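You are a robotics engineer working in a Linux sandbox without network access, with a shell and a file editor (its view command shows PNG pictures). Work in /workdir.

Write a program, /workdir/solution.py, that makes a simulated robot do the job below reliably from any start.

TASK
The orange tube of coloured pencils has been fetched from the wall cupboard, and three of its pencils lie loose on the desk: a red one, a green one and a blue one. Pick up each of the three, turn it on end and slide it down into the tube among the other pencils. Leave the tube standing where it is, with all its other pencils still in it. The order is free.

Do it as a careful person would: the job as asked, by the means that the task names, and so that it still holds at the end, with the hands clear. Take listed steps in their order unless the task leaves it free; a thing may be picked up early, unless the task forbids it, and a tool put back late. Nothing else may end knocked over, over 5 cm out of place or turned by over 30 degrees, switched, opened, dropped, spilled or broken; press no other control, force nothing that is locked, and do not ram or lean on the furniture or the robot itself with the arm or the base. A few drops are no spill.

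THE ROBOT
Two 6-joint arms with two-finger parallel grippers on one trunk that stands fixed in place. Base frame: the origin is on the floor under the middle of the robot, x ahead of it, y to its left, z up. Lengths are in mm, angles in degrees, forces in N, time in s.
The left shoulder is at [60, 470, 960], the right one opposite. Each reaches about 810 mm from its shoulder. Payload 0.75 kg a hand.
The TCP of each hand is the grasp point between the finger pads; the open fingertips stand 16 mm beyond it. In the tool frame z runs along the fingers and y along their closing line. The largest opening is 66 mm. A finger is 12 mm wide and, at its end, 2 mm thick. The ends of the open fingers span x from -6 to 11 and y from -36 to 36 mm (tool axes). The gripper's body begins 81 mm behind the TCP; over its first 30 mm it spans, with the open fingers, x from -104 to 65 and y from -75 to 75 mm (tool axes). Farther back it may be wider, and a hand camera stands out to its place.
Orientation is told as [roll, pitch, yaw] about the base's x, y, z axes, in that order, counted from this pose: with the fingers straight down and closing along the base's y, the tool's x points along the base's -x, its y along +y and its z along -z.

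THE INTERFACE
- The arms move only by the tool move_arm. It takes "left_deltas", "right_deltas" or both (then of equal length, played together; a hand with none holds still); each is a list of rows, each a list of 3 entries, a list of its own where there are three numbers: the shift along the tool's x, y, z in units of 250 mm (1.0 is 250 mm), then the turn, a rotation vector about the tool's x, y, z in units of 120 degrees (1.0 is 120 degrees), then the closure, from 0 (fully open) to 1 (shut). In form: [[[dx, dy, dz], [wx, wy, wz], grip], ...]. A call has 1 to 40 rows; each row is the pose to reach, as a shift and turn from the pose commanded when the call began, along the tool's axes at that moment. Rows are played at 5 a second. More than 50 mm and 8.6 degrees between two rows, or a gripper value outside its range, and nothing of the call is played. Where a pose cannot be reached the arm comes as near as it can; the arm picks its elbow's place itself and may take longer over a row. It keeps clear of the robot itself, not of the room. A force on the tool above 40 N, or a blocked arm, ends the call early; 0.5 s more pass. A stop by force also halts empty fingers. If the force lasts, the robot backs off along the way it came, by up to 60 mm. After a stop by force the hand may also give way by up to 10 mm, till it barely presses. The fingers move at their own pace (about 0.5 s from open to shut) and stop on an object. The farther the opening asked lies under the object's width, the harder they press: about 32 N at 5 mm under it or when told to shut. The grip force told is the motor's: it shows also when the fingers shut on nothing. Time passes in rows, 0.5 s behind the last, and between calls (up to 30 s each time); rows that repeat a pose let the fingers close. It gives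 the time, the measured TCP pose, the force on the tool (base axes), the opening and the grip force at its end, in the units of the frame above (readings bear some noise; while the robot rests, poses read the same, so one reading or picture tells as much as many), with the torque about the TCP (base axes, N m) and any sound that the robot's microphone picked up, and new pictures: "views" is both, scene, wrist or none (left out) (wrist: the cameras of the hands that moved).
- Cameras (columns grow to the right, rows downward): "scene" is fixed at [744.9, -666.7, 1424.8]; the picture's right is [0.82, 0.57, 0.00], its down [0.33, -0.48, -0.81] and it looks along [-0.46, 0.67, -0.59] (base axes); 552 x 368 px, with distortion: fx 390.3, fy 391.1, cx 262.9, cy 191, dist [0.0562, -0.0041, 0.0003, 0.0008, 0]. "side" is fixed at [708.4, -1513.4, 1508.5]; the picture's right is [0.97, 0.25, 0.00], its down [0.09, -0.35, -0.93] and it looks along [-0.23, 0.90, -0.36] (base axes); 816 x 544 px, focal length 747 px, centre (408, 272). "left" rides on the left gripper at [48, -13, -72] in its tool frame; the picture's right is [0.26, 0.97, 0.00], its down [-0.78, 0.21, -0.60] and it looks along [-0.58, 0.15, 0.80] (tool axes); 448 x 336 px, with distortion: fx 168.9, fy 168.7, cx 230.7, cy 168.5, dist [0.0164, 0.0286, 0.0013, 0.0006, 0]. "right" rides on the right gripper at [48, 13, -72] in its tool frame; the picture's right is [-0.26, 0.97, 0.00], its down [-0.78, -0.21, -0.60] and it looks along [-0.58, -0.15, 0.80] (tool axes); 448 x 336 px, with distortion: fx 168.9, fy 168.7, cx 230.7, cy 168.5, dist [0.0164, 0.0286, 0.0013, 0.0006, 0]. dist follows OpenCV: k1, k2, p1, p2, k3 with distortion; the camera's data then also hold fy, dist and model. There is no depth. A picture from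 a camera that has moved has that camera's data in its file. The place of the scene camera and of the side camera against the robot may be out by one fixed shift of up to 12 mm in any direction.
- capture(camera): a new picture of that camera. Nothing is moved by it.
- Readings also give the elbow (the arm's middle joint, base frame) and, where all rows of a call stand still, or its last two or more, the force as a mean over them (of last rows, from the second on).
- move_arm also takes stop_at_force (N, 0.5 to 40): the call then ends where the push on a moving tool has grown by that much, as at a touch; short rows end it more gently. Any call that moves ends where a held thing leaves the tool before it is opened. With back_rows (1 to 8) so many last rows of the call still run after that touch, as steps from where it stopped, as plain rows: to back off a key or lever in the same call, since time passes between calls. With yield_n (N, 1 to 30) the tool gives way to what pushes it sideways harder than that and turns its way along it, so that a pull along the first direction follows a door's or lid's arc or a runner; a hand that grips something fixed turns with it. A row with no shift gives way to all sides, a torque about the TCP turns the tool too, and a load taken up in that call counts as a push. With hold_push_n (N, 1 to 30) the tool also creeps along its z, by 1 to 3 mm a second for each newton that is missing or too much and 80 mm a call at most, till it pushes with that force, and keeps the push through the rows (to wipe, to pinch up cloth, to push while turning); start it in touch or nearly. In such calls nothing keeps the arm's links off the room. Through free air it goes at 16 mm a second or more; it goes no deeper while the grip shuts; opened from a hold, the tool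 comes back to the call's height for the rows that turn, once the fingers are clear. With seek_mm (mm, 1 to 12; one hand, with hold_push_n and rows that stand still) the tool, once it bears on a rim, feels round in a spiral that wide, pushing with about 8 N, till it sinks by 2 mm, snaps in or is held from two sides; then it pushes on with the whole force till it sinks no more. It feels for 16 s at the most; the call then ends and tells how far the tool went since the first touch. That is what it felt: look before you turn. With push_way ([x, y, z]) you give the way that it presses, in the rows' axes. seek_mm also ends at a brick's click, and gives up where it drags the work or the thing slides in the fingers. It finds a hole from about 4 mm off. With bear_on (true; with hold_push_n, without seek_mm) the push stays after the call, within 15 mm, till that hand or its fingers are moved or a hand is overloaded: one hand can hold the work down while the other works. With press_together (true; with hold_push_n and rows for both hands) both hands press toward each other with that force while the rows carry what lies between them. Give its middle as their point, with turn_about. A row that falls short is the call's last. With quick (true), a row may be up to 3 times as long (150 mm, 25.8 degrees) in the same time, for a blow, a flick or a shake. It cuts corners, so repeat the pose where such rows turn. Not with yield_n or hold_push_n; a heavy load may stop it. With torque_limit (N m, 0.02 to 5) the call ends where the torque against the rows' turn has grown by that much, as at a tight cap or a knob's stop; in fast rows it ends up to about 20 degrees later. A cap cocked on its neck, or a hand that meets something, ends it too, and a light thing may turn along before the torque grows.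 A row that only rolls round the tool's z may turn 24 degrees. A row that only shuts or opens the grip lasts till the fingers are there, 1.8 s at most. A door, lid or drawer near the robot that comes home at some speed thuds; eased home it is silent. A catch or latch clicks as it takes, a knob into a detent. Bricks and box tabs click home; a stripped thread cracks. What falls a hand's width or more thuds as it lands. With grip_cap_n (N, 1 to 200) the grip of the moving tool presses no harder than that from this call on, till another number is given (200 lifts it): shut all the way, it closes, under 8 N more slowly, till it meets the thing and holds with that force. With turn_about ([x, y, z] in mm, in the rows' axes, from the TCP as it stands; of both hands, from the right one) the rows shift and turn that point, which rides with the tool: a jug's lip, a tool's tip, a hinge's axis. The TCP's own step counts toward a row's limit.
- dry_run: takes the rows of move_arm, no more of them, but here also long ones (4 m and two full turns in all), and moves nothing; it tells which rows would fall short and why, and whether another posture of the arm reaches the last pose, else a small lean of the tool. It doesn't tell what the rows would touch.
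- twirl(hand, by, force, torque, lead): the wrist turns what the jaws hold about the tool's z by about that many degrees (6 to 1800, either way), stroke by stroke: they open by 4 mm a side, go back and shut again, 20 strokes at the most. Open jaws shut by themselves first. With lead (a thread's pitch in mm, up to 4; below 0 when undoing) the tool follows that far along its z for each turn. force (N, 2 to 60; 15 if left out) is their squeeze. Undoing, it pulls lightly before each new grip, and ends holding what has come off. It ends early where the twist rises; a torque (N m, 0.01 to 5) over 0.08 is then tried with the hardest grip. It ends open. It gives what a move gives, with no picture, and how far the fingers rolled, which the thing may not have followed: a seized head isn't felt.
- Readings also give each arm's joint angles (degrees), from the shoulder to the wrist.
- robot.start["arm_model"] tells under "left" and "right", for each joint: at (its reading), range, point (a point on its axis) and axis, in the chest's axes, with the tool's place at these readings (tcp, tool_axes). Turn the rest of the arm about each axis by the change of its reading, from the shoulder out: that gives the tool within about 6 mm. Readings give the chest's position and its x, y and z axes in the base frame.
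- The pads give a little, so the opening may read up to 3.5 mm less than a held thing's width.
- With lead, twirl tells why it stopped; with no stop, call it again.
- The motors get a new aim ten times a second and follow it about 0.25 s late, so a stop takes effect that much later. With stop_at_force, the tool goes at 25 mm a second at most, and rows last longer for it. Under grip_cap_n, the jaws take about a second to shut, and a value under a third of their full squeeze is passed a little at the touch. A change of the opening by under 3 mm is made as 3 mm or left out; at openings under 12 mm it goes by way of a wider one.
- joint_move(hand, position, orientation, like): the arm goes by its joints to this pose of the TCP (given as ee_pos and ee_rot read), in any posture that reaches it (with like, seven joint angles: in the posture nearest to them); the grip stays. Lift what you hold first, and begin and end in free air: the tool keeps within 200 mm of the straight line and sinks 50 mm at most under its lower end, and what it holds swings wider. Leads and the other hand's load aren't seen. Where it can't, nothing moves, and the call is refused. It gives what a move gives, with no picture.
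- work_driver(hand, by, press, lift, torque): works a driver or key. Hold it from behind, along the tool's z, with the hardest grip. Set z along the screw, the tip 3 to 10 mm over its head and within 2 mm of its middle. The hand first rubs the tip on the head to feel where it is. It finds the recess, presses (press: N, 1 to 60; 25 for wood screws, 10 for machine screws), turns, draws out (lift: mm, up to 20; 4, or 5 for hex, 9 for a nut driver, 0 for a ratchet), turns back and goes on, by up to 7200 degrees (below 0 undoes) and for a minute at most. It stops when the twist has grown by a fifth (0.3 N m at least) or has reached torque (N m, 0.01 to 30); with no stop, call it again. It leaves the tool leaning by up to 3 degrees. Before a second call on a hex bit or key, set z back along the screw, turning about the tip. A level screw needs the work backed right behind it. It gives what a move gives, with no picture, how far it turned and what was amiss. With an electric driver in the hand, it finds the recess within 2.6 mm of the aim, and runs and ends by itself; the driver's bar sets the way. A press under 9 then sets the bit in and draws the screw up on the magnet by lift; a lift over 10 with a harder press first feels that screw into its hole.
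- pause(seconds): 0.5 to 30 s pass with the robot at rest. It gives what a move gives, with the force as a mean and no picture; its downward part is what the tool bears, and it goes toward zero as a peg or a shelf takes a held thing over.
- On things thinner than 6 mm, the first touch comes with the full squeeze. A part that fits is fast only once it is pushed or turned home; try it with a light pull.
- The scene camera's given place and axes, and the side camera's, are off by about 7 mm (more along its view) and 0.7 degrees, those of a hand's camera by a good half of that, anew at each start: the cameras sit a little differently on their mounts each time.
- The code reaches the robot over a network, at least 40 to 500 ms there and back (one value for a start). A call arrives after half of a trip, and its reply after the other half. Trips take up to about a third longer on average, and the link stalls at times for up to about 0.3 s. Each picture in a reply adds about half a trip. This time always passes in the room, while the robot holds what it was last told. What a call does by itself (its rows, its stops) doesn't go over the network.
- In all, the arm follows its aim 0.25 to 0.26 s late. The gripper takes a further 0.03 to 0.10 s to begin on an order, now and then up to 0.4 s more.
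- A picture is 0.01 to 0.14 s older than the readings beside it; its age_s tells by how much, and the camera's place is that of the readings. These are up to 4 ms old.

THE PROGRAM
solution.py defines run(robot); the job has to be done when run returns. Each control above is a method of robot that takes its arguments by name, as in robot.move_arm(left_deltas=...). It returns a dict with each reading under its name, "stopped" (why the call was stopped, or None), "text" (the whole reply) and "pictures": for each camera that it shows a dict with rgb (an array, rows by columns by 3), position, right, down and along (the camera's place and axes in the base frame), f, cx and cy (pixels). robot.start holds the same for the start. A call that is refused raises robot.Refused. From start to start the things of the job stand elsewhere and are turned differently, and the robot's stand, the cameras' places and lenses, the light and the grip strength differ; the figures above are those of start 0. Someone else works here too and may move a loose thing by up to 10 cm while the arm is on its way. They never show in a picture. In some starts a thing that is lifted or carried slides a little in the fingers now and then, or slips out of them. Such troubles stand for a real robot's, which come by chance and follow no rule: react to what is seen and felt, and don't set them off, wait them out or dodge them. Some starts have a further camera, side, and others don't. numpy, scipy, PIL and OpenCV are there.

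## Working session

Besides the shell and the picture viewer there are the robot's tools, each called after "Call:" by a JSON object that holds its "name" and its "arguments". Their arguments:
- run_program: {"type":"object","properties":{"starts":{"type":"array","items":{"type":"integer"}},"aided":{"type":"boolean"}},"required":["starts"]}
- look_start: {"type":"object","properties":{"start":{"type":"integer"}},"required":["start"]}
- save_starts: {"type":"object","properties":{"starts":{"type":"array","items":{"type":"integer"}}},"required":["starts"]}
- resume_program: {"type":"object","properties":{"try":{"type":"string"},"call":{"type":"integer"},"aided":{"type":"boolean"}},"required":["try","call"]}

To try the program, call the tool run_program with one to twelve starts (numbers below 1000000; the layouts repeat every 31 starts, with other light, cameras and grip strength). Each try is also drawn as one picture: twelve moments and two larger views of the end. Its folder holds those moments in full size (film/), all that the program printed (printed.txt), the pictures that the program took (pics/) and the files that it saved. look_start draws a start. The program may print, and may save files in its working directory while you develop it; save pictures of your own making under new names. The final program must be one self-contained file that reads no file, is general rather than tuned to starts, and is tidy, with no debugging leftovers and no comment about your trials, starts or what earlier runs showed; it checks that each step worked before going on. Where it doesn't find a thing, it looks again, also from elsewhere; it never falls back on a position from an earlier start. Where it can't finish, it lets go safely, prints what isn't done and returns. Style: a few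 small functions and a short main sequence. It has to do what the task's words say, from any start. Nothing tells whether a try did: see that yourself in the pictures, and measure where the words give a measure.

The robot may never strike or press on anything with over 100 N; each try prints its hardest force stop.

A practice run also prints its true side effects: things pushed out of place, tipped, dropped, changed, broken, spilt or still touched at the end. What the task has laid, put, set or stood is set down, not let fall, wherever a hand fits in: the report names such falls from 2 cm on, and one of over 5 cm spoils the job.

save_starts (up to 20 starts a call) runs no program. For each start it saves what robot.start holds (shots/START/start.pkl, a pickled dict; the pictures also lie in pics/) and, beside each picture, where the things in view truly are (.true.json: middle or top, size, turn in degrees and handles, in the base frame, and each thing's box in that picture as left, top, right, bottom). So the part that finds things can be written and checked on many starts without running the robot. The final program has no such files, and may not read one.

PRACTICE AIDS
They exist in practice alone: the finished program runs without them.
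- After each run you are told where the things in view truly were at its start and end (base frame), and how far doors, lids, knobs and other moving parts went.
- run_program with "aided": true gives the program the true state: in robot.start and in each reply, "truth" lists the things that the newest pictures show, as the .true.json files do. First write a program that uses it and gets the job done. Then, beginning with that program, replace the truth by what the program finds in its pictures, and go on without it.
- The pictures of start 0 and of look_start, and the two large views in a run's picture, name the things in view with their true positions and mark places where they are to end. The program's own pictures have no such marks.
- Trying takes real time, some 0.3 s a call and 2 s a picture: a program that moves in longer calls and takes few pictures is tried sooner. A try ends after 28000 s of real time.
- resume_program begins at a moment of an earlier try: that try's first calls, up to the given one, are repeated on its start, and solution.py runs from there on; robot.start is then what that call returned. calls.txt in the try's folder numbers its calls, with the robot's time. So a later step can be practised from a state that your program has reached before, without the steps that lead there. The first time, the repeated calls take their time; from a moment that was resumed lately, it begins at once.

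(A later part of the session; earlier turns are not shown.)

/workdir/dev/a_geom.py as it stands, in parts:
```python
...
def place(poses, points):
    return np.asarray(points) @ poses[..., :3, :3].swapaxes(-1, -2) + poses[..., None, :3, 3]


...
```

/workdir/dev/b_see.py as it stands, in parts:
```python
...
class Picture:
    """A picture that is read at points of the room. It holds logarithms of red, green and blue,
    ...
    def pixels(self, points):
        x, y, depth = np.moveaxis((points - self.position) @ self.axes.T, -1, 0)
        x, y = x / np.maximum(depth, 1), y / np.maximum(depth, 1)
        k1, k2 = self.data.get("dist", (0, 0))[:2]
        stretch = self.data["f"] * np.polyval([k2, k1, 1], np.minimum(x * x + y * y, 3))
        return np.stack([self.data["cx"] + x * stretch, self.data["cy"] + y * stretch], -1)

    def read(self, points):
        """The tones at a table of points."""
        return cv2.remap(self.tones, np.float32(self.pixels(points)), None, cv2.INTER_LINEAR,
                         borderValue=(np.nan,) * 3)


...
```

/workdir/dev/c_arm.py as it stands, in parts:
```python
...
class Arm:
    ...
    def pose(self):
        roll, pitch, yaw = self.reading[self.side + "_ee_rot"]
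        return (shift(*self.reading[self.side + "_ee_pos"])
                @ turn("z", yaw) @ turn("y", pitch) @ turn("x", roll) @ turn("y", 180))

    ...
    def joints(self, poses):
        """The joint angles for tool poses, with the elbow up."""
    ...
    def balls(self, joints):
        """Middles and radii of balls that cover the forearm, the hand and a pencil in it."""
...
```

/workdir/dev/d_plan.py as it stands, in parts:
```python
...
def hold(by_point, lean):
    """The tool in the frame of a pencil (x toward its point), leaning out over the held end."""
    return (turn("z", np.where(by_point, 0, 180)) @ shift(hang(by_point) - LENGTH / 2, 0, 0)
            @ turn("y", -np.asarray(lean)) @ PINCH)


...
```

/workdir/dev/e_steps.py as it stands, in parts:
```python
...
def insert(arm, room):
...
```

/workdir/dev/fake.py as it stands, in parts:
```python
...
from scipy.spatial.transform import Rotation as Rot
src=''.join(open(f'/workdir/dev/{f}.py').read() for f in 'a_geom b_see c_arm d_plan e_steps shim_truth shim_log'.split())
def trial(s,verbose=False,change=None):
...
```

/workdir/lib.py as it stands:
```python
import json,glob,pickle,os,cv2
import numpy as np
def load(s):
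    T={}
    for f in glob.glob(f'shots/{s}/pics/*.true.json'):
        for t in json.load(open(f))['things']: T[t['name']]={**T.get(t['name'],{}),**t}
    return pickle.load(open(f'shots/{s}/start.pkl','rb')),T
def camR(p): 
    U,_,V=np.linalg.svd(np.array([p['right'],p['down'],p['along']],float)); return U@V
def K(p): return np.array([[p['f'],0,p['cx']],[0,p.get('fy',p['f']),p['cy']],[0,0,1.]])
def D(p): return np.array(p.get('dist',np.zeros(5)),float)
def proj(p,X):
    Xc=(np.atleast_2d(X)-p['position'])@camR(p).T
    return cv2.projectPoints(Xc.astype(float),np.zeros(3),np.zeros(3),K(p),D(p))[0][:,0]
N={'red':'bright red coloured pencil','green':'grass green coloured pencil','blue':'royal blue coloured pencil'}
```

```bash
cd /workdir && cat dev/c_arm.py dev/d_plan.py
```

```text
# ---------------------------------------------------------------- arms

UPPER_ARM, FOREARM, HAND = 305.85, 300.0, 199.7
JOINT_LOW = np.array([-165, -85, 28, -165, 20, -168])   # short of the stops and singular poses
JOINT_HIGH = np.array([165, 75, 160, 165, 118, 168])
HAND_BALLS = np.array(                                  # x, y, z and radius in the tool frame
    [(2, y, 4, 10) for y in (-22, 22)] + [(-6, y, -40, 22) for y in (-32, 32)]
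    + [(x, y, -88, 13) for x in (-30, 16) for y in (-65, -22, 22, 65)]
    + [(-60, 0, -108, 26), (-105, 0, -108, 26), (48, 0, -81, 24), (0, 0, -135, 36),
       (0, 0, -200, 42)], float)
PINCH = shift(0, 0, -12)                                # the TCP, seen from a held pencil's axis
BRISK, SLOW = 30.0, 6.0                                 # mm a row; after slow rows the lag is steady


class Arm:
    def __init__(self, robot, side):
        self.robot, self.side = robot, side
        self.sign = 1 if side == "left" else -1
        self.shoulder = np.add(robot.start["chest position"], [60, 470 * self.sign, 0])
        self.reading = robot.start
        self.aim = self.pose()              # the pose last commanded
        self.closure = 0.0
        self.grasp = None
        self.other = None

    def pose(self):
        roll, pitch, yaw = self.reading[self.side + "_ee_rot"]
        return (shift(*self.reading[self.side + "_ee_pos"])
                @ turn("z", yaw) @ turn("y", pitch) @ turn("x", roll) @ turn("y", 180))

    def holds_pencil(self):
        return self.closure == 1 and 2.5 < self.reading[self.side + "_width"] < 10

    def links(self, joints):
        """The poses of the forearm, at the elbow, and of the tool."""
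        q = np.moveaxis(joints, -1, 0)
        elbow = (shift(*self.shoulder) @ turn("z", q[0]) @ turn("y", q[1])
                 @ shift(0, 0, UPPER_ARM) @ turn("y", q[2]))
        return elbow, (elbow @ shift(0, 0, FOREARM) @ turn("z", q[3]) @ turn("y", q[4])
                       @ turn("z", q[5]) @ shift(0, 0, HAND))

    def joints(self, poses):
        """The joint angles for tool poses, with the elbow up."""
        x, y, z = np.moveaxis(place(poses, [[0, 0, -HAND]])[..., 0, :] - self.shoulder, -1, 0)
        cos = (x * x + y * y + z * z - UPPER_ARM ** 2 - FOREARM ** 2) / (2 * UPPER_ARM * FOREARM)
        sin = np.sqrt(np.maximum(1 - cos * cos, 0))
        heading, bend = angle(y, x), angle(sin, cos)
        lean = angle(np.hypot(x, y), z) - angle(FOREARM * sin, UPPER_ARM + FOREARM * cos)
        m = turn("y", -lean - bend) @ turn("z", -heading) @ poses
        return np.stack([heading, lean, bend, angle(m[..., 1, 2], m[..., 0, 2]),
                         angle(np.hypot(m[..., 0, 2], m[..., 1, 2]), m[..., 2, 2]),
                         angle(m[..., 2, 1], -m[..., 2, 0])], -1)

    def balls(self, joints):
        """Middles and radii of balls that cover the forearm, the hand and a pencil in it."""
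        elbow, tool = self.links(joints)
        parts = [(elbow, np.array([(0, 0, z, 40) for z in (0, 80, 160, 230)])), (tool, HAND_BALLS)]
        if self.grasp:
            pencil = tool @ inv(hold(self.grasp.by_point, self.grasp.lean))
            parts.append((pencil, np.array([(x, 0, 0, 12) for x in (-80, -40, 0, 40, 80)])))
        return (np.concatenate([place(pose, b[:, :3]) for pose, b in parts], -2),
                np.concatenate([b[:, 3] for _, b in parts]))

    def play(self, poses, **guard):
        """Moves through the poses; tells whether the tool got to the last."""
        for first in range(0, len(poses), 40):
            part = np.array(poses[first:first + 40])
            rows = [[(step[:3, 3] / 250).tolist(), (rotation_vector(step) / 120).tolist(),
                     self.closure] for step in inv(self.aim) @ part]
            reply = self.robot.move_arm(**{self.side + "_deltas": rows}, **guard)
            self.reading = self.other.reading = reply
            if reply["stopped"]:            # a stop halts both arms where they are
                self.other.aim = self.other.pose()
            lag = inv(part[-1]) @ self.pose()
            if (reply["stopped"] or "out of reach" in reply["text"]
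                    or norm(lag[:3, 3]) > 45 or norm(rotation_vector(lag)) > 8):
                self.aim = self.pose()
                return False
            self.aim = part[-1]
        return True

    def move(self, poses):
        if not self.play(poses):
            raise Setback(f"the {self.side} arm was stopped on its way")

    def line(self, *corners, step=BRISK):
        """Poses along straight lines from the commanded pose through the corners."""
        poses = [self.aim]
        for corner in corners:
            start = poses[-1]
            way, twist = (inv(start) @ corner)[:3, 3], rotation_vector(inv(start) @ corner)
            count = int(max(norm(way) / step, norm(twist) / 7)) + 1
            share = np.arange(1, count + 1)[:, None] / count
            steps = shift(*(share * way).T)
            steps[:, :3, :3] = Rotation.from_rotvec(share * twist, degrees=True).as_matrix()
            poses.extend(start @ steps)
        return poses[1:]

    def slide(self, *corners, step=BRISK):
        self.move(self.line(*corners, step=step))

    def aim_for(self, pose):
        """The command that brings the tool to the pose, if it goes on trailing as it does."""
        return pose @ inv(self.pose()) @ self.aim

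    def settle(self, goal):
        """Comes down to the goal from the shoulder, so that its friction is taken up one way."""
        above = shift(0, 0, 20) @ goal
        above[:3, 3] = self.links(self.joints(above) - [1.5, 3, 0, 0, 0, 0])[1][:3, 3]
        self.slide(above, goal, step=SLOW)

    def ease_down(self, height, step):
        """Goes on down to a height in short steps; gives False as soon as the tool stays behind,
        which tells a light resistance better than the force reading does."""
        behind = 0.0
        for pose in self.line(shift(0, 0, height - self.pose()[2, 3]) @ self.aim, step=step):
            due = self.pose()[2, 3] + 0.65 * (pose[2, 3] - self.aim[2, 3])
            self.slide(pose, step=SLOW)
            behind = max(behind + self.pose()[2, 3] - due, 0)
            if behind > 4.5:
                return False
        return True

    def rise(self):
        """Goes straight up till the hand and what it holds are higher than the tube."""
        middles, radii = self.balls(self.joints(self.aim))
        missing = RIM + 40 - (middles[:, 2] - radii).min()
        if missing > 20:
            self.play(self.line(shift(0, 0, missing) @ self.aim))

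    def open_to(self, width):
        self.closure = 1 - width / 66
        self.play([self.aim] * 2)

    def look(self):
        return Picture(self.robot, self.side)


# ---------------------------------------------------------------- planning

RELEASE = RIM + 30.0        # height of the pinch at which the fingers just clear the other pencils
LIFT = 200.0
LEANS = 0, 10, 20, 30, 38


def hang(by_point):
    """How much of a pencil lies beyond the fingers."""
    return LENGTH - np.where(by_point, 35.0, 24.0)


def hold(by_point, lean):
    """The tool in the frame of a pencil (x toward its point), leaning out over the held end."""
    return (turn("z", np.where(by_point, 0, 180)) @ shift(hang(by_point) - LENGTH / 2, 0, 0)
            @ turn("y", -np.asarray(lean)) @ PINCH)


def beyond(*distances):
    return norm(np.maximum(distances, 0), axis=0)


def risk(arm, joints, room, floor=-np.inf, mind_tube=True, other_poses=None):
    """Grows as a posture nears the tube, the other arm, the stand or the given floor, and as it
    hangs low over anything but bare desk. Infinite beyond the joints' range."""
    middles, radii = arm.balls(joints)
    x, z = middles[..., 0], middles[..., 2]
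    gap = np.minimum(z - floor, beyond(x - STAND_FRONT, z - STAND_TOP))
    if mind_tube and room.tube is not None:
        beside = norm(middles[..., :2] - room.tube, axis=-1) - TUBE_RADIUS
        gap = np.minimum(gap, beyond(beside, z - RIM - 25))
    for pose in [arm.other.aim] if other_poses is None else other_poses:
        others, other_radii = arm.other.balls(arm.other.joints(pose))
        apart = (cdist(middles.reshape(-1, 3), others) - other_radii).min(1)
        gap = np.minimum(gap, apart.reshape(z.shape) - 20)
    doubt = np.maximum(x + radii - 580, 0) / 40
    if room.clear is not None:
        doubt += (np.clip((radii + 70 - read_map(room.clear, middles)) / 70, 0, 1.4) ** 2
                  * np.clip((DESK + 200 - z + radii) / 70, 0, 2.2))
    total = np.exp((40 - (gap - radii).min(-1)) / 10) + doubt.max(-1)
    return np.where(((joints >= JOINT_LOW) & (joints <= JOINT_HIGH)).all(-1), total, np.inf)


def strain(joints, easy_elbow=55):
    """Grows as the elbow or the wrist straightens, which leaves little room for corrections."""
    return (np.maximum(easy_elbow - joints[..., 2], 0) + np.maximum(32 - joints[..., 4], 0)) ** 2 / 500


def travel(arm, goal, room):
    """Moves by the joints to a pose, on the safest short curve, high over the desk."""
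    start, end = arm.joints(arm.aim), arm.joints(goal)

    def curves(bulges, count):
        t = np.linspace(0, 1, count)[:, None]
        return start + t * (end - start) + np.sin(np.pi * t * [1, 2]) @ bulges

    bulge = np.zeros((2, 6))
    for spread in 1.0, 0.5, 0.25:
        size = np.linspace(0, spread, 60)[:, None, None] * np.outer([1, 0.4], [20, 20, 20, 40, 25, 40])
        bulges = bulge + size * rng.normal(size=size.shape)
        paths = curves(bulges, 20)
        risks = np.minimum(risk(arm, paths[:, 1:-1], room, RIM), 1000)
        best = np.argmin(risks.mean(1) + norm(np.diff(paths, axis=1), axis=-1).sum(1) / 60)
        bulge = bulges[best]
    if risks[best].max() > max(2 * TOO_RISKY, 2 * risks[best, 0]):
        raise Setback(f"no clear way for the {arm.side} arm")
    path = curves(bulge, 500)
    poses = arm.links(path)[1]
    steps = inv(poses[:-1]) @ poses[1:]
    rows = np.cumsum(np.max([norm(steps[:, :3, 3], axis=1) / 42, norm(rotation_vector(steps), axis=1) / 7.5,
                             np.abs(np.diff(path, axis=0)).max(1) / 14], 0))
    marks = np.linspace(0, rows[-1], int(rows[-1]) + 2)[1:]
    arm.move(poses[1:][np.searchsorted(rows, marks)])


def desk_cost(arm, poses, room):
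    """The risk of going down to these tool poses on the desk and up again."""
    joints = arm.joints(shift(0, 0, np.array([0, LIFT]))[:, None] @ poses)
    return (risk(arm, joints, room, other_poses=[]) + strain(joints)).max(0)


def poses_over_tube(arm, lean, room):
    """Tool poses that hold the pencil upright over the tube, from high to low, for each heading,
    and what each heading costs. A hand that keeps to its own side leaves room for the other."""
    headings = np.arange(0, 360, 6)
    heights = np.linspace(RIM + hang(False) + 90, RELEASE, 3)[:, None]
    poses = pointing(*room.tube, heights, headings, 90 - lean) @ PINCH
    joints = arm.joints(poses)
    away = headings - angle(*(arm.other.shoulder[:2] - room.tube)[::-1])
    costs = (risk(arm, joints, room, mind_tube=False, other_poses=[]) + strain(joints, 80)).max(0)
    return poses.swapaxes(0, 1), costs + 0.5 * (1 - np.cos(np.radians(away)))


def tube_cost(arm, by_point, lean, room):
    """The risk of putting a pencil in that is held like this. Blunt end first it would catch on
    the points of the others."""
    return np.inf if by_point else poses_over_tube(arm, lean, room)[1].min()


def free_spots(arms, room):
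    """Poses for a pencil on bare desk, and what it costs to go on from each."""
    x, y, heading = combinations(np.arange(310, 560, 15), np.arange(-350, 351, 25), np.arange(0, 360, 30))
    spots = pointing(x, y, LYING, heading)
    axis = np.linspace([-LENGTH / 2, 0, 0], [LENGTH / 2, 0, 0], 7)
    points = place(spots, axis)
    taken = np.vstack([room.tube] + [place(pencil, axis)[:, :2] for pencil in room.pencils.values()])
    apart = norm(points[..., None, :2] - taken, axis=-1).min(-1)
    space = np.minimum(read_map(room.bare, points), apart - 25).min(1)
    spots, space = spots[space > 25], space[space > 25]
    if not len(spots):
        raise Setback("no free place is seen on the desk")
    retake = np.min([2 * desk_cost(arm, spots @ hold(False, lean), room) + tube_cost(arm, False, lean, room)
                     for arm in arms for lean in (0, 20)], 0)
    return spots, np.minimum(retake, 2 * TOO_RISKY) + np.maximum(70 - space, 0) / 30


def choose_grasp(arms, room):
    """The safest way to take one of the lying pencils. A grasp gets two tries at the tube, or none
    if it only serves to lay the pencil in a better place."""
    spots, onward = free_spots(arms, room)
    grasps = []
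    for arm in arms:
        for by_point, lean in zip(*combinations([False, True], LEANS)):
            direct = tube_cost(arm, by_point, lean, room)
            detour = 2 + (desk_cost(arm, spots @ hold(by_point, lean), room) + onward).min()
            for colour, pencil in room.pencils.items():
                at_desk = desk_cost(arm, [pencil @ hold(by_point, lean)], room)[0]
                cost = at_desk + min(direct, detour) + ((lean - 12) / 40) ** 2 + 0.1 * rng.random()
                if at_desk < TOO_RISKY and cost < 3 * TOO_RISKY:
                    grasps.append(Grasp(cost, arm, colour, by_point, lean, 2 * (direct < detour)))
    if not grasps:
        raise Setback("no pencil is in sight and within reach")
    return min(grasps, key=lambda grasp: grasp.cost)


def choose_hover(arm, pose, room):
    """A tool pose that points at this one from high above, leaning toward the shoulder."""
    outward, tilts = shift(*pose[:3, 3]) @ turn("z", arm.joints(pose)[0]), np.array([0, 8, 16, 24])
    poses = outward @ turn("y", -tilts) @ shift(0, 0, LIFT + 30) @ inv(outward) @ pose
    joints = arm.joints(poses)
    return poses[np.argmin(risk(arm, joints, room) + strain(joints) + np.abs(tilts - 8) / 40)]


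def choose_spot(arm, room):
    """A tool pose that lays the held pencil where it is easy to go on from."""
    spots, onward = free_spots((arm, arm.other), room)
    poses = spots @ hold(arm.grasp.by_point, arm.grasp.lean)
    costs = desk_cost(arm, poses, room)
    if costs.min() > TOO_RISKY:
        raise Setback("no free place on the desk is in reach")
    swing = norm(arm.joints(poses) - arm.joints(arm.aim), axis=1) / 300
    return poses[np.argmin(np.where(costs > TOO_RISKY, np.inf, costs + onward + swing))]


def choose_viewpoints(arm, holder_poses, best_distance, room):
    """Two tool poses that show the tube's mouth from different sides, clear of the fingers."""
    heading, dip, distance, roll = combinations(np.arange(0, 360, 8), [20, 32], [210, 270], [-90, 90])
    poses = (pointing(*room.tube, RIM + 45, heading, 90 - dip) @ shift(0, 0, -distance) @ turn("z", roll)
             @ turn("y", 8) @ turn("z", 12 * arm.sign) @ shift(-48, 13 * arm.sign, 72))
    joints = arm.joints(poses)
    costs = (risk(arm, joints, room, RIM - 10, other_poses=holder_poses)
             + dip / 60 + np.abs(distance - best_distance) / 150)
    crossing = np.sin(np.radians(heading[:, None] - heading)) ** 2
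    pairs = (costs[:, None] + costs + cdist(joints, joints) / 150 + 1 / (crossing + 0.01)
             + cdist(joints, [arm.joints(arm.aim)]) / 300)
    room.view_cost = pairs.min()
    if pairs.min() > 3 * TOO_RISKY:
        raise Setback("no view of the tube from the side")
    return list(poses[list(np.unravel_index(pairs.argmin(), pairs.shape))])
```

```bash
cd /workdir && cat dev/e_steps.py dev/shim_log.py
```

```text
# ---------------------------------------------------------------- steps

def lookouts(arm):
    """A round of tool poses from which the hand's camera overlooks the desk."""
    x, y, z, roll, pitch = np.transpose([(300, 300, 1160, 27, 12), (320, 230, 1170, 27, 20),
                                         (330, 220, 1130, -5, 8), (300, 300, 1160, 0, 12)])
    return (shift(x, y * arm.sign, z) @ turn("x", -roll * arm.sign)
            @ turn("y", 180 - pitch) @ turn("z", 15 * arm.sign))


def survey(arms, room):
    """Finds the tube and the lying pencils, from further places while any is unaccounted for."""
    free = [arm for arm in arms if not arm.grasp]
    held = {arm.grasp.colour for arm in arms if arm.grasp}
    pictures, tube_seen = [], False
    if not held:
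        room.pencils.clear()
    for poses in zip(*map(lookouts, free)):
        for arm, pose in zip(free, poses):
            travel(arm, pose, room)
        fresh = [Picture(arms[0].robot, "scene")] + [arm.look() for arm in free]
        tube_seen |= locate_tube(fresh, room)
        pictures += fresh
        found = {colour: find_pencil(pictures, colour) for colour in COLOURS if colour not in held}
        room.pencils.update({colour: pose for colour, pose in found.items() if pose is not None})
        room.inserted -= held | set(room.pencils)
        if tube_seen and (held or len(room.pencils) + len(room.inserted) == len(COLOURS)):
            break
    if not held:
        if not tube_seen:
            raise Setback("the tube is not seen standing on the desk")
        room.bare, room.clear = map_desk(pictures)


def sight(grasp, picture, room):
    """Looks again for the chosen pencil; gives the tool pose that takes it."""
    picture.hide_tube(room.tube)
    pencil = find_pencil([picture], grasp.colour, room.pencils[grasp.colour])
    if pencil is None:
        raise Setback(f"the {grasp.colour} pencil is not where it was")
    room.pencils[grasp.colour] = pencil
    return pencil @ hold(grasp.by_point, grasp.lean)


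def hover(arms, room):
    """Brings a hand high over a pencil which, as seen from there, it can take."""
    for _ in range(3):
        grasp = choose_grasp(arms, room)
        arm = grasp.arm
        travel(arm, choose_hover(arm, room.pencils[grasp.colour] @ hold(grasp.by_point, 0), room), room)
        picture = arm.look()
        locate_tube([picture, Picture(arm.robot, "scene")], room)
        pose = sight(grasp, picture, room)
        if pose[:3, 1] @ arm.aim[:3, 1] > 0.7 and risk(arm, arm.joints(pose), room) < TOO_RISKY:
            return grasp, pose
    raise Setback("no pencil can be taken as planned")


def touch_desk(arm, pose):
    """Lowers the tool from just above the pose until the fingertips meet the desk."""
    for force in 8, 12, 16:
        arm.slide(arm.aim_for(shift(0, 0, 16) @ pose), step=SLOW)
        arm.play(arm.line(shift(0, 0, -40) @ arm.aim, step=3), stop_at_force=force)
        if arm.pose()[2, 3] < pose[2, 3] + 9:
            return
        arm.slide(shift(0, 0, 60) @ pose, shift(0, 0, 35) @ pose, step=SLOW)
    raise Setback("something is in the way above the desk")


def pick_up(arms, room):
    grasp, pose = hover(arms, room)
    arm = grasp.arm
    arm.slide(shift(0, 0, LIFT - 20) @ pose, shift(0, 0, 35) @ pose)
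    before, pose = pose, sight(grasp, arm.look(), room)
    change = inv(before) @ pose
    if (norm(change[:3, 3]) > 45 or norm(rotation_vector(change)) > 20
            or risk(arm, arm.joints(pose), room) > 2 * TOO_RISKY):
        raise Setback(f"the {grasp.colour} pencil does not lie as it seemed to")
    if norm(change[:3, 3]) > 12:
        arm.slide(shift(0, 0, 50) @ pose, shift(0, 0, 35) @ pose)
        pose = sight(grasp, arm.look(), room)
    arm.closure = 0.5
    touch_desk(arm, pose)
    arm.open_to(0)
    if not arm.holds_pencil():
        arm.open_to(33)
        raise Setback(f"the fingers missed the {grasp.colour} pencil")
    arm.grasp = grasp
    del room.pencils[grasp.colour]
    arm.slide(shift(0, 0, LIFT) @ pose)
    return grasp


def let_go(arm):
    arm.open_to(22)
    arm.grasp = None
    arm.rise()


def lay_down(arm, room):
    pose = choose_spot(arm, room)
    travel(arm, shift(0, 0, LIFT) @ pose, room)
    arm.slide(shift(0, 0, 35) @ pose)
    touch_desk(arm, pose)
    let_go(arm)


def inspect(arm, viewpoints, room):
    """Looks at the held pencil and the tube from both viewpoints."""
    views = [centre_on_tube(arm.other.look())]
    viewpoints.reverse()
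    travel(arm.other, viewpoints[0], room)
    views.append(centre_on_tube(arm.other.look()))
    pinch = (arm.pose() @ inv(PINCH))[:3, 3]
    point, up = measure_held(views, arm.grasp.colour, pinch[2] - hang(False) - RIM)
    room.tube = (pinch - point - hang(False) * up)[:2]
    return Seen(views, point, up)


def take_stations(arm, room):
    """Brings the pencil over the tube and the other hand beside it; gives that hand's viewpoints
    and what they show."""
    for _ in range(3):
        planned = room.tube
        poses, costs = poses_over_tube(arm, arm.grasp.lean, room)
        poses = poses[np.argmin(costs + norm(arm.joints(poses[:, 0]) - arm.joints(arm.aim), axis=1) / 400)]
        viewpoints = choose_viewpoints(arm.other, poses, 210 if arm.grasp.tries else 270, room)
        travel(arm, poses[0], room)
        arm.settle(shift(0, 0, -45) @ poses[0])
        travel(arm.other, viewpoints[0], room)
        seen = inspect(arm, viewpoints, room)
        if norm(room.tube - planned) < 35:
            return viewpoints, seen
        travel(arm.other, lookouts(arm.other)[0], room)
    raise Setback("the tube is not under the hand")


def line_up(arm, target, seen, viewpoints, room):
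    """Sets the pencil upright over a spot in the tube's mouth; gives the tool's height at which
    the point will be level with the rim."""
    for _ in range(5):
        miss, pose, up = target + [0, 0, 32] - seen.point, arm.pose(), seen.up
        if norm(miss[:2]) < 5 and abs(miss[2]) < 12 and norm(up[:2]) < 0.05:
            return pose[2, 3] - seen.point[2]
        pivot = shift(*(pose @ inv(PINCH))[:3, 3] - up * hang(False))
        upright = pivot @ turn("x", angle(up[1], up[2])) @ turn("y", -angle(up[0], up[2])) @ inv(pivot)
        goal = arm.aim_for(shift(*miss) @ upright @ pose)
        if risk(arm, arm.joints(goal), room, mind_tube=False) > 5 * TOO_RISKY:
            break
        arm.settle(goal)
        seen = inspect(arm, viewpoints, room)
    raise Setback("the pencil cannot be set upright over the tube")


def lower_in(arm, level, viewpoints, room):
    """Lowers the point among the other pencils, checks it there and slides the pencil down; tells
    whether it went freely."""
    arm.slide(shift(0, 0, level + 18 - arm.pose()[2, 3]) @ arm.aim, step=SLOW)
    if not arm.ease_down(level, 8):
        return False
    seen = inspect(arm, viewpoints, room)
    if norm(seen.point[:2]) > TUBE_RADIUS - 8 or norm(seen.up[:2]) > 0.1 or not arm.ease_down(level - 15, 8):
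        return False
    room.inserted.add(arm.grasp.colour)
    return arm.ease_down(RELEASE - 20 * arm.pose()[2, 2], 20)    # leaning fingers reach lower


def insert(arm, room):
    viewpoints, seen = take_stations(arm, room)
    tried = []
    for _ in range(4):
        tried.append(find_gap(seen.views, room.inserted - {arm.grasp.colour}, tried))
        level = line_up(arm, tried[-1], seen, viewpoints, room)
        over = arm.aim
        if lower_in(arm, level, viewpoints, room):
            return let_go(arm)
        arm.slide(shift(0, 0, 20) @ over, step=SLOW)
        arm.settle(over)
        seen = inspect(arm, viewpoints, room)
    raise Setback(f"the {arm.grasp.colour} pencil does not go in")


def regroup(arms):
    """Notes which hands are empty and lifts both clear; gives the grasp that still holds."""
    for arm in arms:
        if arm.grasp and not arm.holds_pencil():
            let_go(arm)
        arm.rise()
        if not arm.grasp:
            arm.closure = 0.0
    return arms[0].grasp or arms[1].grasp


def advance(arms, room, giving_up):
    """Brings one pencil into the tube or to a better place; gives False when nothing is left to do."""
    grasp = regroup(arms)
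    survey(arms, room)
    if not grasp and (giving_up or not room.pencils):
        return False
    grasp = grasp or pick_up(arms, room)
    if grasp.tries and not giving_up and tube_cost(grasp.arm, False, grasp.lean, room) < TOO_RISKY:
        grasp.arm.grasp = grasp._replace(tries=grasp.tries - 1)
        insert(grasp.arm, room)
    else:
        lay_down(grasp.arm, room)
    return True


def run(robot):
    arms = Arm(robot, "left"), Arm(robot, "right")
    arms[0].other, arms[1].other = arms[::-1]
    room = Room()
    for rounds_left in range(24, 0, -1):
        try:
            if not advance(arms, room, giving_up=rounds_left <= 3):
                break
        except (Setback, robot.Refused) as setback:
            print(setback)
    for colour in set(COLOURS) - room.inserted:
        print(f"Not done: the {colour} pencil has not been seen to go into the tube.")

import pickle, time, traceback
np.set_printoptions(precision=1,suppress=True,linewidth=200)
NAMES={'red':'bright red coloured pencil','green':'grass green coloured pencil','blue':'royal blue coloured pencil','tube':'pencil tube'}
TRUE=globals().get('TRUE',{}); LOG=[]; ROOM=[]; NOTES=[]; TEXT=[]
def note(*a): TEXT.append(' '.join(str(x) for x in a))
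def _truth(o):
    for t in o.get('truth',[]):
        for k,n in NAMES.items():
            if t['name']==n: TRUE[k]=t
class Spy:
    def __init__(s,r): s.r=r; s.start=r.start; s.Refused=r.Refused; LOG.append(('start',{},r.start)); _truth(r.start)
    def __getattr__(s,n):
        def f(**k):
            o=getattr(s.r,n)(**k); LOG.append((n,k,o)); _truth(o)
            if n=='move_arm':
                h='left' if 'left_deltas' in k else 'right'
                note(len(LOG)-1,'t',o['time_s'],h[0],len(k[h+'_deltas']),'rows',k.get('stop_at_force',''),o[h+'_ee_pos'],o[h+'_ee_rot'],'F',o[h+'_ft_force'],'w',o[h+'_width'],(o['stopped'] or '')[:90],'REACH' if 'out of reach' in o['text'] else '')
            else: note(len(LOG)-1,n,k)
            return o
        return f
def _brief(v):
    if isinstance(v,np.ndarray) and v.shape==(4,4): return f'<{v[:3,3]} hd {angle(v[1,0],v[0,0]):.0f}>'
    if isinstance(v,Grasp): return f'G({v.cost:.1f} {v.arm.side} {v.colour} pt={v.by_point} lean={v.lean} t{v.tries})'
    if isinstance(v,(tuple,list)): return '('+' '.join(_brief(x) for x in v)+')'
    if isinstance(v,np.ndarray) and v.size>12: return 'arr'
    if isinstance(v,np.ndarray): return np.array2string(v,precision=3 if abs(v).max()<=1.01 else 1)
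    return str(v)
def _wrap(name):
    f=globals()[name]
    def g(*a,**k):
        t=time.process_time(); v=None
        try: v=f(*a,**k)
        except Setback as e: note('   ',name,'SETBACK',e); raise
        finally:
            key=a[1] if name in('find_pencil','measure_held') else 'tube' if name=='locate_tube' else None
            tr=TRUE.get(key)
            if name=='survey': ROOM[:]=[a[1],a[0]]
            if name=='locate_tube': ROOM[:1]=[a[1]]
            held=[x for x in ROOM[1] if x.grasp] if len(ROOM)>1 else []
            extra=(held[0].pose(),a[1],False,held[0].grasp.lean,ROOM[0].tube) if name=='measure_held' else (a[1],ROOM[0].tube,a[2] if len(a)>2 else None) if name=='find_pencil' else None
            if key: NOTES.append((name.replace('locate','find'),[p.index for p in a[0]],extra,v,{k:dict(x) for k,x in TRUE.items()}))
        note('   ',name,key or '',_brief(v),a[1].tube if name=='locate_tube' else '',[round(float(getattr(p,'likeness',0)),1) for p in a[0]] if name in('locate_tube','measure_held') else '',f'cpu {time.process_time()-t:.2f}',*(['TRUE',tr['centre'],tr['tilt']] if tr else []),*([TRUE['tube']['centre'][:2],TRUE['tube']['tilt']] if tr and name=='measure_held' else []))
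        return v
    globals()[name]=g
for _n in ('locate_tube','find_pencil','measure_held','find_gap','choose_grasp','choose_spot','choose_viewpoints','survey','pick_up','insert','lay_down','line_up','let_go'):
    if _n in globals(): _wrap(_n)
_init=Picture.__init__
def _pinit(s,*a,**k): _init(s,*a,**k); s.index=len(LOG)-1
Picture.__init__=_pinit
_play=Arm.play
def _pl(s,poses,**k):
    ok=_play(s,poses,**k); d=inv(poses[-1])@s.pose()
    TEXT[-1]+=f' err {s.pose()[:3,3]-poses[-1][:3,3]} {norm(rotation_vector(d)):.1f}deg q {s.joints(s.pose()).round().astype(int)}'+(' FLIP' if s.reading[s.side+'_joint angles'][5]<0 else '')
    return ok
Arm.play=_pl
_run=run
def run(robot):
    try: _run(Spy(robot))
    except Exception: note(traceback.format_exc()); raise
    finally:
        pickle.dump(LOG,open('log.pkl','wb')); pickle.dump(NOTES,open('notes.pkl','wb')); open('trace.txt','w').write('\n'.join(TEXT)+'\n')
```

View /workdir/v/a.png

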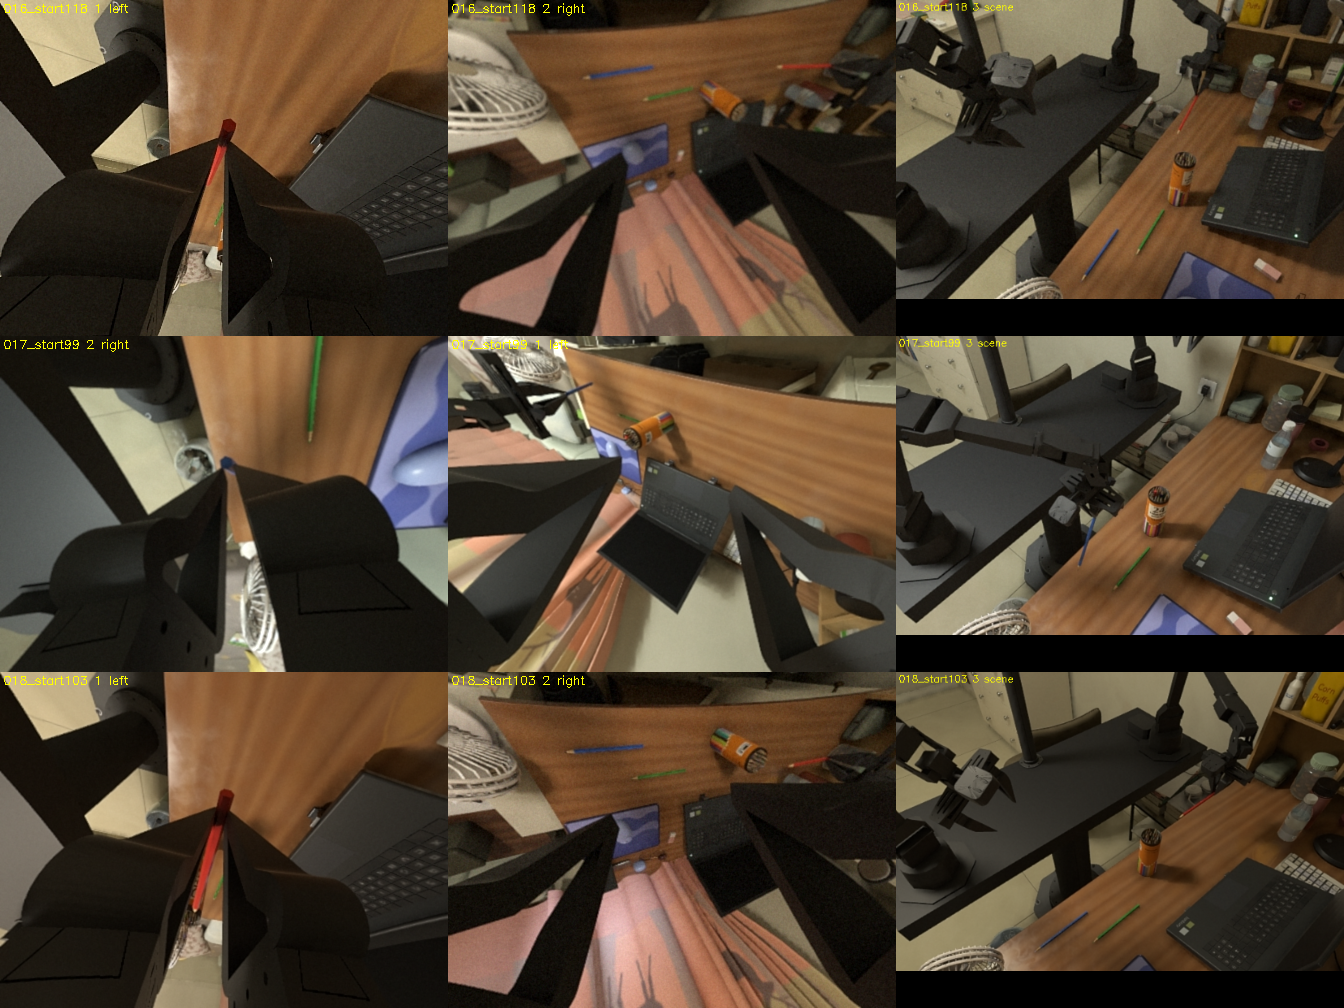

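```bash
cd /workdir && grep -h "choose_grasp" runs/015_start118/trace.txt | head -2; grep -h "choose_grasp" runs/015_start99/trace.txt | head -2; grep -h "choose_grasp" runs/015_start103/trace.txt | head -3; grep -h "pick_up  G" runs/01[45]_*/trace.txt | grep -o "pt=[A-Za-z]* lean=[0-9]* t[0-9]" | sort | uniq -c; cat dev/t_absent.py; ls runs/016_start118; cat solution.py
```

```text
    choose_grasp  G(0.8 left red pt=False lean=10 t2)   cpu 0.14
    choose_grasp  G(0.8 left red pt=False lean=10 t2)   cpu 0.18
    choose_grasp  G(0.3 left red pt=False lean=10 t2)   cpu 0.17
    choose_grasp  G(0.2 right blue pt=False lean=10 t2)   cpu 0.32
     36 pt=False lean=0 t2
     24 pt=False lean=10 t2
      1 pt=False lean=20 t0
      8 pt=False lean=20 t2
      4 pt=False lean=30 t2
      1 pt=False lean=38 t0
      2 pt=True lean=0 t0
     10 pt=True lean=10 t0
      7 pt=True lean=20 t0
"""scores of pencils that are in the tube or held, in survey pictures"""
import sys,glob,pickle; sys.path.insert(0,'/workdir/dev')
import numpy as np
M={}; exec(''.join(open(f'/workdir/dev/{f}.py').read() for f in 'a_geom b_see'.split()),M)
class R:
    def __init__(s,o): s.o=o
    def capture(s,camera): return s.o
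for d in sorted(sum([glob.glob(f'/workdir/runs/{p}*') for p in sys.argv[1:]],[])):
    try: L=pickle.load(open(d+'/log.pkl','rb')); Nn=pickle.load(open(d+'/notes.pkl','rb'))
    except Exception as e: continue
    ab=[];pr=[]
    for name,idx,extra,v,T in Nn:
        if name=='find_tube' and L[idx[0]][1]['camera']=='scene':
            P=[M['Picture'](R(L[i][2]),L[i][1]['camera']) for i in idx]; room=M['Room'](); room.tube=np.array(T['tube']['centre'][:2]); M['locate_tube'](P,room)
            for c in M['COLOURS']:
                pose=M['find_pencil'](P,c); s=round(P[-1].score)
                if abs(T[c]['centre'][2]-841)<6: ab.append(f'{c[0]}{s}'+(f'@{idx[0]}' if s>90 else ''))
                elif T[c]['centre'][2]<760: pr.append(f'{c[0]}{s}')
    print(d.split('/')[-1],'absent',*[a for a in ab if a[1:]!='0'],f'({len(ab)})','| present min',sorted(pr,key=lambda s:int(s[1:]))[:3])
calls.txt
film
film.png
log.pkl
pics
printed.txt
solution.py
import pickle
def run(robot):
    pickle.dump([('start',{},robot.start)]+[('capture',{'camera':c},robot.capture(camera=c)) for c in ('left','right','scene')],open('log.pkl','wb'))grep: runs/015_start103/trace.txt: No such file or directory
```

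```bash
cd /workdir && cat > dev/t_own.py <<'E'
import sys,glob,pickle,cv2; sys.path.insert(0,'/workdir/dev')
import numpy as np
np.set_printoptions(precision=2,suppress=True,linewidth=200)
exec(''.join(open(f'/workdir/dev/{f}.py').read() for f in 'a_geom b_see c_arm d_plan'.split()))
class R:
    def __init__(s,o): s.o=o; s.start=o
    def capture(s,camera): return s.o
ims=[]
for d,side,col in (('016_start118','left','red'),('017_start99','right','blue'),('018_start103','left','red')):
    L=pickle.load(open(f'runs/{d}/log.pkl','rb')); o=L[1 if side=='left' else 2][2]
    arm=Arm(R(L[0][2]),side); P=Picture(R(o),side)
    print(d,arm.reading[side+'_ee_rot'],'cam in tool',place(inv(arm.pose()),[P.position]))
    im=cv2.resize(np.uint8(255*(P.data['rgb']/255.)**0.6)[100:300,150:300],None,fx=3,fy=3,interpolation=cv2.INTER_CUBIC)
    for a in range(0,91,10):
        f=arm.pose()@inv(hold(False,a))
        for x,c in ((LENGTH/2-CONE,(255,255,0)),(-LENGTH/2,(0,255,255))):
            u=(P.pixels(place(f,[(x,0,0)]))[0]+0.5-[150,100])*3
            cv2.circle(im,tuple(int(t) for t in u),2,c,-1)
            if x>0: cv2.putText(im,str(a),(int(u[0])+40,int(u[1])),0,0.4,c)
    ims.append(im)
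cv2.imwrite('v/a.png',np.hstack(ims)[...,::-1])
E
python dev/t_own.py
```

```text
016_start118 [-1.5, -9.6, -91.1] cam in tool [[ 48.1  -13.55 -72.61]]
017_start99 [-1.6, -1.3, -86.5] cam in tool [[ 47.65  12.91 -72.79]]
018_start103 [-2.1, -9.3, -90.1] cam in tool [[ 48.23 -12.62 -73.76]]
```

View /workdir/v/a.png

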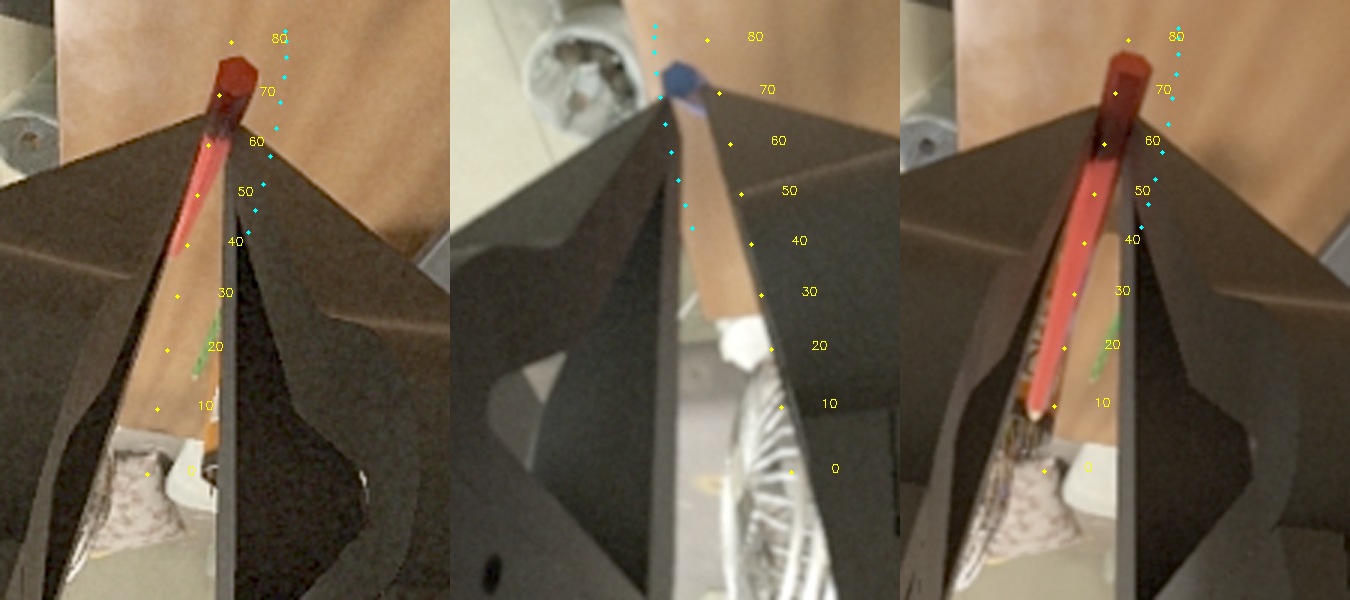

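```bash
cd /workdir && cat dev/fake.py | head -80; cat fk.sh
```

```text
"""kinematic dry run of the planner with true places"""
import sys,os,importlib.util,time; sys.path.insert(0,'/workdir')
import numpy as np
from lib import load,N
from scipy.spatial.transform import Rotation as Rot
src=''.join(open(f'/workdir/dev/{f}.py').read() for f in 'a_geom b_see c_arm d_plan e_steps shim_truth shim_log'.split())
def trial(s,verbose=False,change=None):
    M={}; exec(src,M)
    st,T=load(s)
    class F:
        Refused=type("R",(Exception,),{})
        def __init__(f):
            f.start=st; f.state=dict(st); f.t=0; f.held={}
            f.pose={h:M['Arm'](f,h).pose() for h in ('left','right')}
            f.pen={c:M['pointing'](*T[N[c]]['centre'][:2],753.5,-90) for c in N}
            f.tube=dict(T['pencil tube']); f.npic=0
            if change: change(f,M)
        def truth(f):
            o=[f.tube]
            for c,P in f.pen.items():
                o.append(dict(name=N[c],centre=list(P[:3,3].round()),yaw=M['angle'](P[1,0],P[0,0]).round(),tilt=np.degrees(np.arccos(min(1,abs(P[2,0])))).round(),foot_top_z=[(P[2,3]-87.5*abs(P[2,0])).round()]))
            return o
        def capture(f,camera):
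            f.npic+=1
            return dict(pictures={camera:st['pictures']['scene']},truth=f.truth())
        def move_arm(f,**k):
            h='left' if 'left_deltas' in k else 'right'; rows=k[h+'_deltas']; P0=f.pose[h]; last=P0
            assert 1<=len(rows)<=40
            for d,w,g in rows:
                X=np.eye(4); X[:3,3]=np.array(d)*250; X[:3,:3]=Rot.from_rotvec(np.array(w)*120,degrees=True).as_matrix(); P=P0@X
                dd=np.linalg.inv(last)@P; assert np.linalg.norm(dd[:3,3])<50 and np.linalg.norm(M['rotation_vector'](dd))<8.6,(dd,); last=P
            f.pose[h]=P; f.t+=len(rows)/5+.6
            if h in f.held: f.pen[f.held[h][0]]=P@f.held[h][1]
            if g==1 and h not in f.held:
                c=min(f.pen,key=lambda c:np.linalg.norm(f.pen[c][:3,3]-P[:3,3]+P[:3,0]*60)); 
                f.held[h]=(c,np.linalg.inv(M['shift'](0,0,24)@P)@f.pen[c])
            if g<1 and h in f.held:
                c=f.held.pop(h)[0]
                if f.pen[c][2,3]<760: f.pen[c][2,3]=753.5
            f.state.update({h+'_ee_pos':list(P[:3,3].round(1)),h+'_ee_rot':list(Rot.from_matrix(P[:3,:3]@np.diag([-1,1,-1.])).as_euler('xyz',degrees=True).round(2)),h+'_width':6 if h in f.held else 66*(1-g),'stopped':None,'text':'','time_s':round(f.t,1),'truth':[]})
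            return dict(f.state)
    f=F(); os.chdir('/tmp'); t=time.time()
    M['FAKE']=f
    def bare(p):
        from scipy import ndimage
        P=M['table'](np.arange(*M['AREA'][0],5.),np.arange(*M['AREA'][1],5.),750)-np.subtract(T[N['red']]['centre'],[435,215,0]); w=(P[...,0]>335)&(P[...,0]<595)&(P[...,1]>-445)
        return [5*(ndimage.distance_transform_edt(w)-ndimage.distance_transform_edt(~w)) for w in (w,np.logical_or.accumulate(w[::-1])[::-1])]
    M['map_desk']=bare
    try: M['run'](f)
    finally: os.chdir('/workdir')
    print(s,'sim',round(f.t),'pics',f.npic,'cpu',round(time.time()-t,1),'view',M['ROOM'][0].view_cost.round(1),*[l.split('G(')[1].split(')')[0].replace('pt=False ','').replace('lean=','').replace(' t2','').replace('right','R').replace('left','L').replace('=True','')+' |' for l in M['TEXT'] if 'choose_grasp' in l and 'G(' in l])
    if verbose: print('\n'.join(l.replace('np.float64','') for l in M['TEXT']))
    return M
if __name__=='__main__':
    for s in sys.argv[1:]:
        if s!='v': trial(int(s),'v' in sys.argv)
#!/bin/bash
seq 0 30 | OMP_NUM_THREADS=1 xargs -P 2 -n 1 python dev/fake.py 2>&1 | grep -v -e 'not done: \[\]' -e Gimbal | sort -n | uniq -c | cut -c6-220 | head -50
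```

```bash
cd /workdir && cat > dev/t_fan.py <<'E'
"""dry run: clearance of a drooped pencil to the tube and to the other hand, from lift to the first inspection"""
import sys; sys.path.insert(0,'/workdir/dev'); sys.path.insert(0,'/workdir')
import numpy as np, io, contextlib, fake
from scipy.spatial.distance import cdist
def one(s):
    out=[]; cur={}
    def change(f,M):
        play=M['Arm'].play
        def pl(a,poses,**k):
            if cur.get('on'):
                h=a if a.grasp else a.other
                for P in poses:
                    Ph,Po=(P,a.other.aim) if h is a else (h.aim,P)
                    ob,orad=h.other.balls(h.other.joints(Po))
                    for tot in (45,65,85):
                        pts=M['place'](Ph@np.linalg.inv(M['hold'](h.grasp.by_point,tot)),[(x,0,0) for x in np.linspace(-87,87,15)])
                        g=M['beyond'](np.linalg.norm(pts[:,:2]-f.tube['centre'][:2],axis=1)-29,pts[:,2]-928).min()-4
                        o=(cdist(pts,ob)-orad).min()-4
                        cur['t',tot]=min(cur.get(('t',tot),999),g); cur['o',tot]=min(cur.get(('o',tot),999),o)
            return play(a,poses,**k)
        M['Arm'].play=pl
        pu=M['pick_up']
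        def p2(*a):
            g=pu(*a); cur.clear(); cur.update(on=True,g=g); return g
        M['pick_up']=p2
        for n in ('line_up','touch_desk'):
            def w(fn):
                def q(*a):
                    if cur.get('on'): cur['on']=False; out.append(dict(cur))
                    return fn(*a)
                return q
            M[n]=w(M[n])
    with contextlib.redirect_stdout(io.StringIO()): fake.trial(s,change=change)
    print(s,*[f"{c['g'].colour[0]}{'*' if not c['g'].tries else ''} t {[int(c['t',a]) for a in (45,65,85)]} o {int(min(c['o',a] for a in (45,65,85)))} |" for c in out])
for s in sys.argv[1:]: one(int(s))
E
seq 0 30 | OMP_NUM_THREADS=1 xargs -P 2 -n 1 python dev/t_fan.py 2>&1 | grep -v Gimbal | sort -n | cut -c1-170 | head -40
```

```text
0 b t [91, 65, 63] o 49 | r t [105, 142, 158] o 55 | g* t [77, 81, 113] o 397 | g t [104, 98, 87] o 56 |
1 r t [75, 88, 88] o -12 | b t [79, 84, 67] o -19 | g t [105, 96, 67] o -5 |
2 r t [70, 93, 97] o -8 | b t [79, 98, 80] o 5 | g t [105, 104, 87] o 0 |
3 r t [35, 45, 51] o 77 | g* t [125, 146, 178] o 280 | g t [54, 105, 150] o 56 | b* t [186, 219, 261] o 388 | b t [54, 105, 150] o 53 |
4 r t [30, 57, 49] o 11 | g* t [118, 152, 195] o 272 | g t [105, 118, 118] o -14 | b* t [214, 252, 297] o 408 | b t [54, 105, 150] o -9 |
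5 r t [22, 33, 50] o 25 | g* t [87, 77, 61] o 176 | g t [54, 55, 48] o 31 | b* t [148, 181, 223] o 396 | b t [54, 105, 133] o 44 |
6 b t [79, 79, 42] o -6 | r t [79, 130, 166] o -9 | g* t [53, 72, 102] o 408 | g t [85, 81, 72] o 9 |
7 b t [89, 74, 70] o 11 | r t [95, 105, 115] o 37 | g* t [56, 74, 96] o 382 | g t [105, 102, 90] o 42 |
8 r t [30, 45, 44] o 124 | g* t [144, 168, 203] o 272 | g t [79, 130, 166] o 68 | b* t [220, 256, 300] o 388 | b t [54, 105, 150] o 82 |
9 b t [97, 85, 84] o 49 | r t [105, 147, 161] o 54 | g* t [38, 51, 82] o 412 | g t [105, 111, 102] o 56 |
10 r t [31, 28, 29] o -8 | b t [105, 82, 63] o -10 | g* t [91, 107, 148] o 397 | g t [105, 141, 103] o -13 |
11 r t [30, 43, 59] o -18 | b t [105, 93, 75] o -1 | g t [105, 99, 82] o -6 |
12 r t [79, 91, 90] o -2 | b t [79, 83, 66] o -19 | g* t [71, 84, 125] o 386 | g t [105, 112, 72] o -7 |
13 b t [82, 59, 51] o -5 | r t [95, 103, 110] o 2 | g* t [50, 64, 87] o 382 | g t [99, 94, 80] o 17 |
14 r t [79, 117, 117] o 0 | b t [101, 77, 63] o -6 | g* t [63, 78, 116] o 349 | g t [91, 84, 72] o -17 |
15 r t [49, 55, 67] o -18 | b t [105, 98, 89] o -1 | g* t [76, 92, 132] o 386 | g t [105, 103, 92] o -1 |
16 r t [79, 99, 79] o -10 | b t [105, 88, 67] o -6 | g* t [106, 118, 155] o 338 | g t [76, 68, 57] o -21 |
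17 r t [53, 47, 54] o -10 | b t [105, 107, 104] o -6 | g* t [81, 93, 130] o 387 | g t [105, 109, 96] o -3 |
18 r t [32, 30, 27] o -17 | b t [105, 111, 101] o -9 | g* t [87, 104, 144] o 341 | g t [97, 91, 80] o -9 |
19 r t [24, 15, 27] o -5 | b* t [33, 22, 53] o 248 | b t [105, 117, 136] o 16 | g* t [155, 171, 206] o 336 | g t [54, 105, 150] o -4 |
20 r t [79, 116, 113] o -1 | b t [105, 86, 70] o -7 | g* t [99, 115, 154] o 341 | g t [78, 68, 54] o -5 |
21 b t [79, 94, 63] o -1 | r t [105, 129, 126] o -12 | g* t [63, 86, 124] o 456 | g t [99, 131, 95] o -15 |
22 b t [79, 107, 91] o 22 | r t [79, 95, 81] o -17 | g t [61, 29, 12] o 30 |
23 b t [79, 95, 67] o 34 | r t [105, 144, 138] o -19 | g* t [69, 92, 128] o 456 | g t [83, 62, 39] o -1 |
24 r t [79, 130, 140] o -1 | b t [79, 72, 49] o 23 | g* t [74, 81, 117] o 341 | g t [94, 130, 99] o -7 |
25 r t [46, 37, 36] o 20 | b t [105, 101, 94] o 22 | g* t [45, 69, 88] o 315 | g t [105, 106, 92] o 31 |
26 r t [29, 26, 29] o -18 | b t [105, 82, 64] o -1 | g* t [91, 107, 147] o 397 | g t [88, 78, 68] o -1 |
27 b t [79, 80, 47] o -17 | r t [79, 130, 149] o -17 | g* t [46, 62, 95] o 394 | g t [105, 123, 83] o -8 |
28 r t [30, 55, 54] o 20 | g* t [128, 160, 193] o 243 | g t [105, 125, 127] o 1 | b* t [121, 121, 121] o 279 | b t [54, 90, 95] o -3 |
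29 r t [52, 48, 56] o -9 | b t [105, 107, 99] o -5 | g* t [73, 83, 117] o 341 | g t [105, 112, 96] o -11 |
30 r t [30, 16, -4] o 110 | g* t [116, 133, 167] o 220 | g t [79, 130, 146] o 67 | b* t [200, 232, 274] o 343 | b t [54, 105, 150] o 58 |
```

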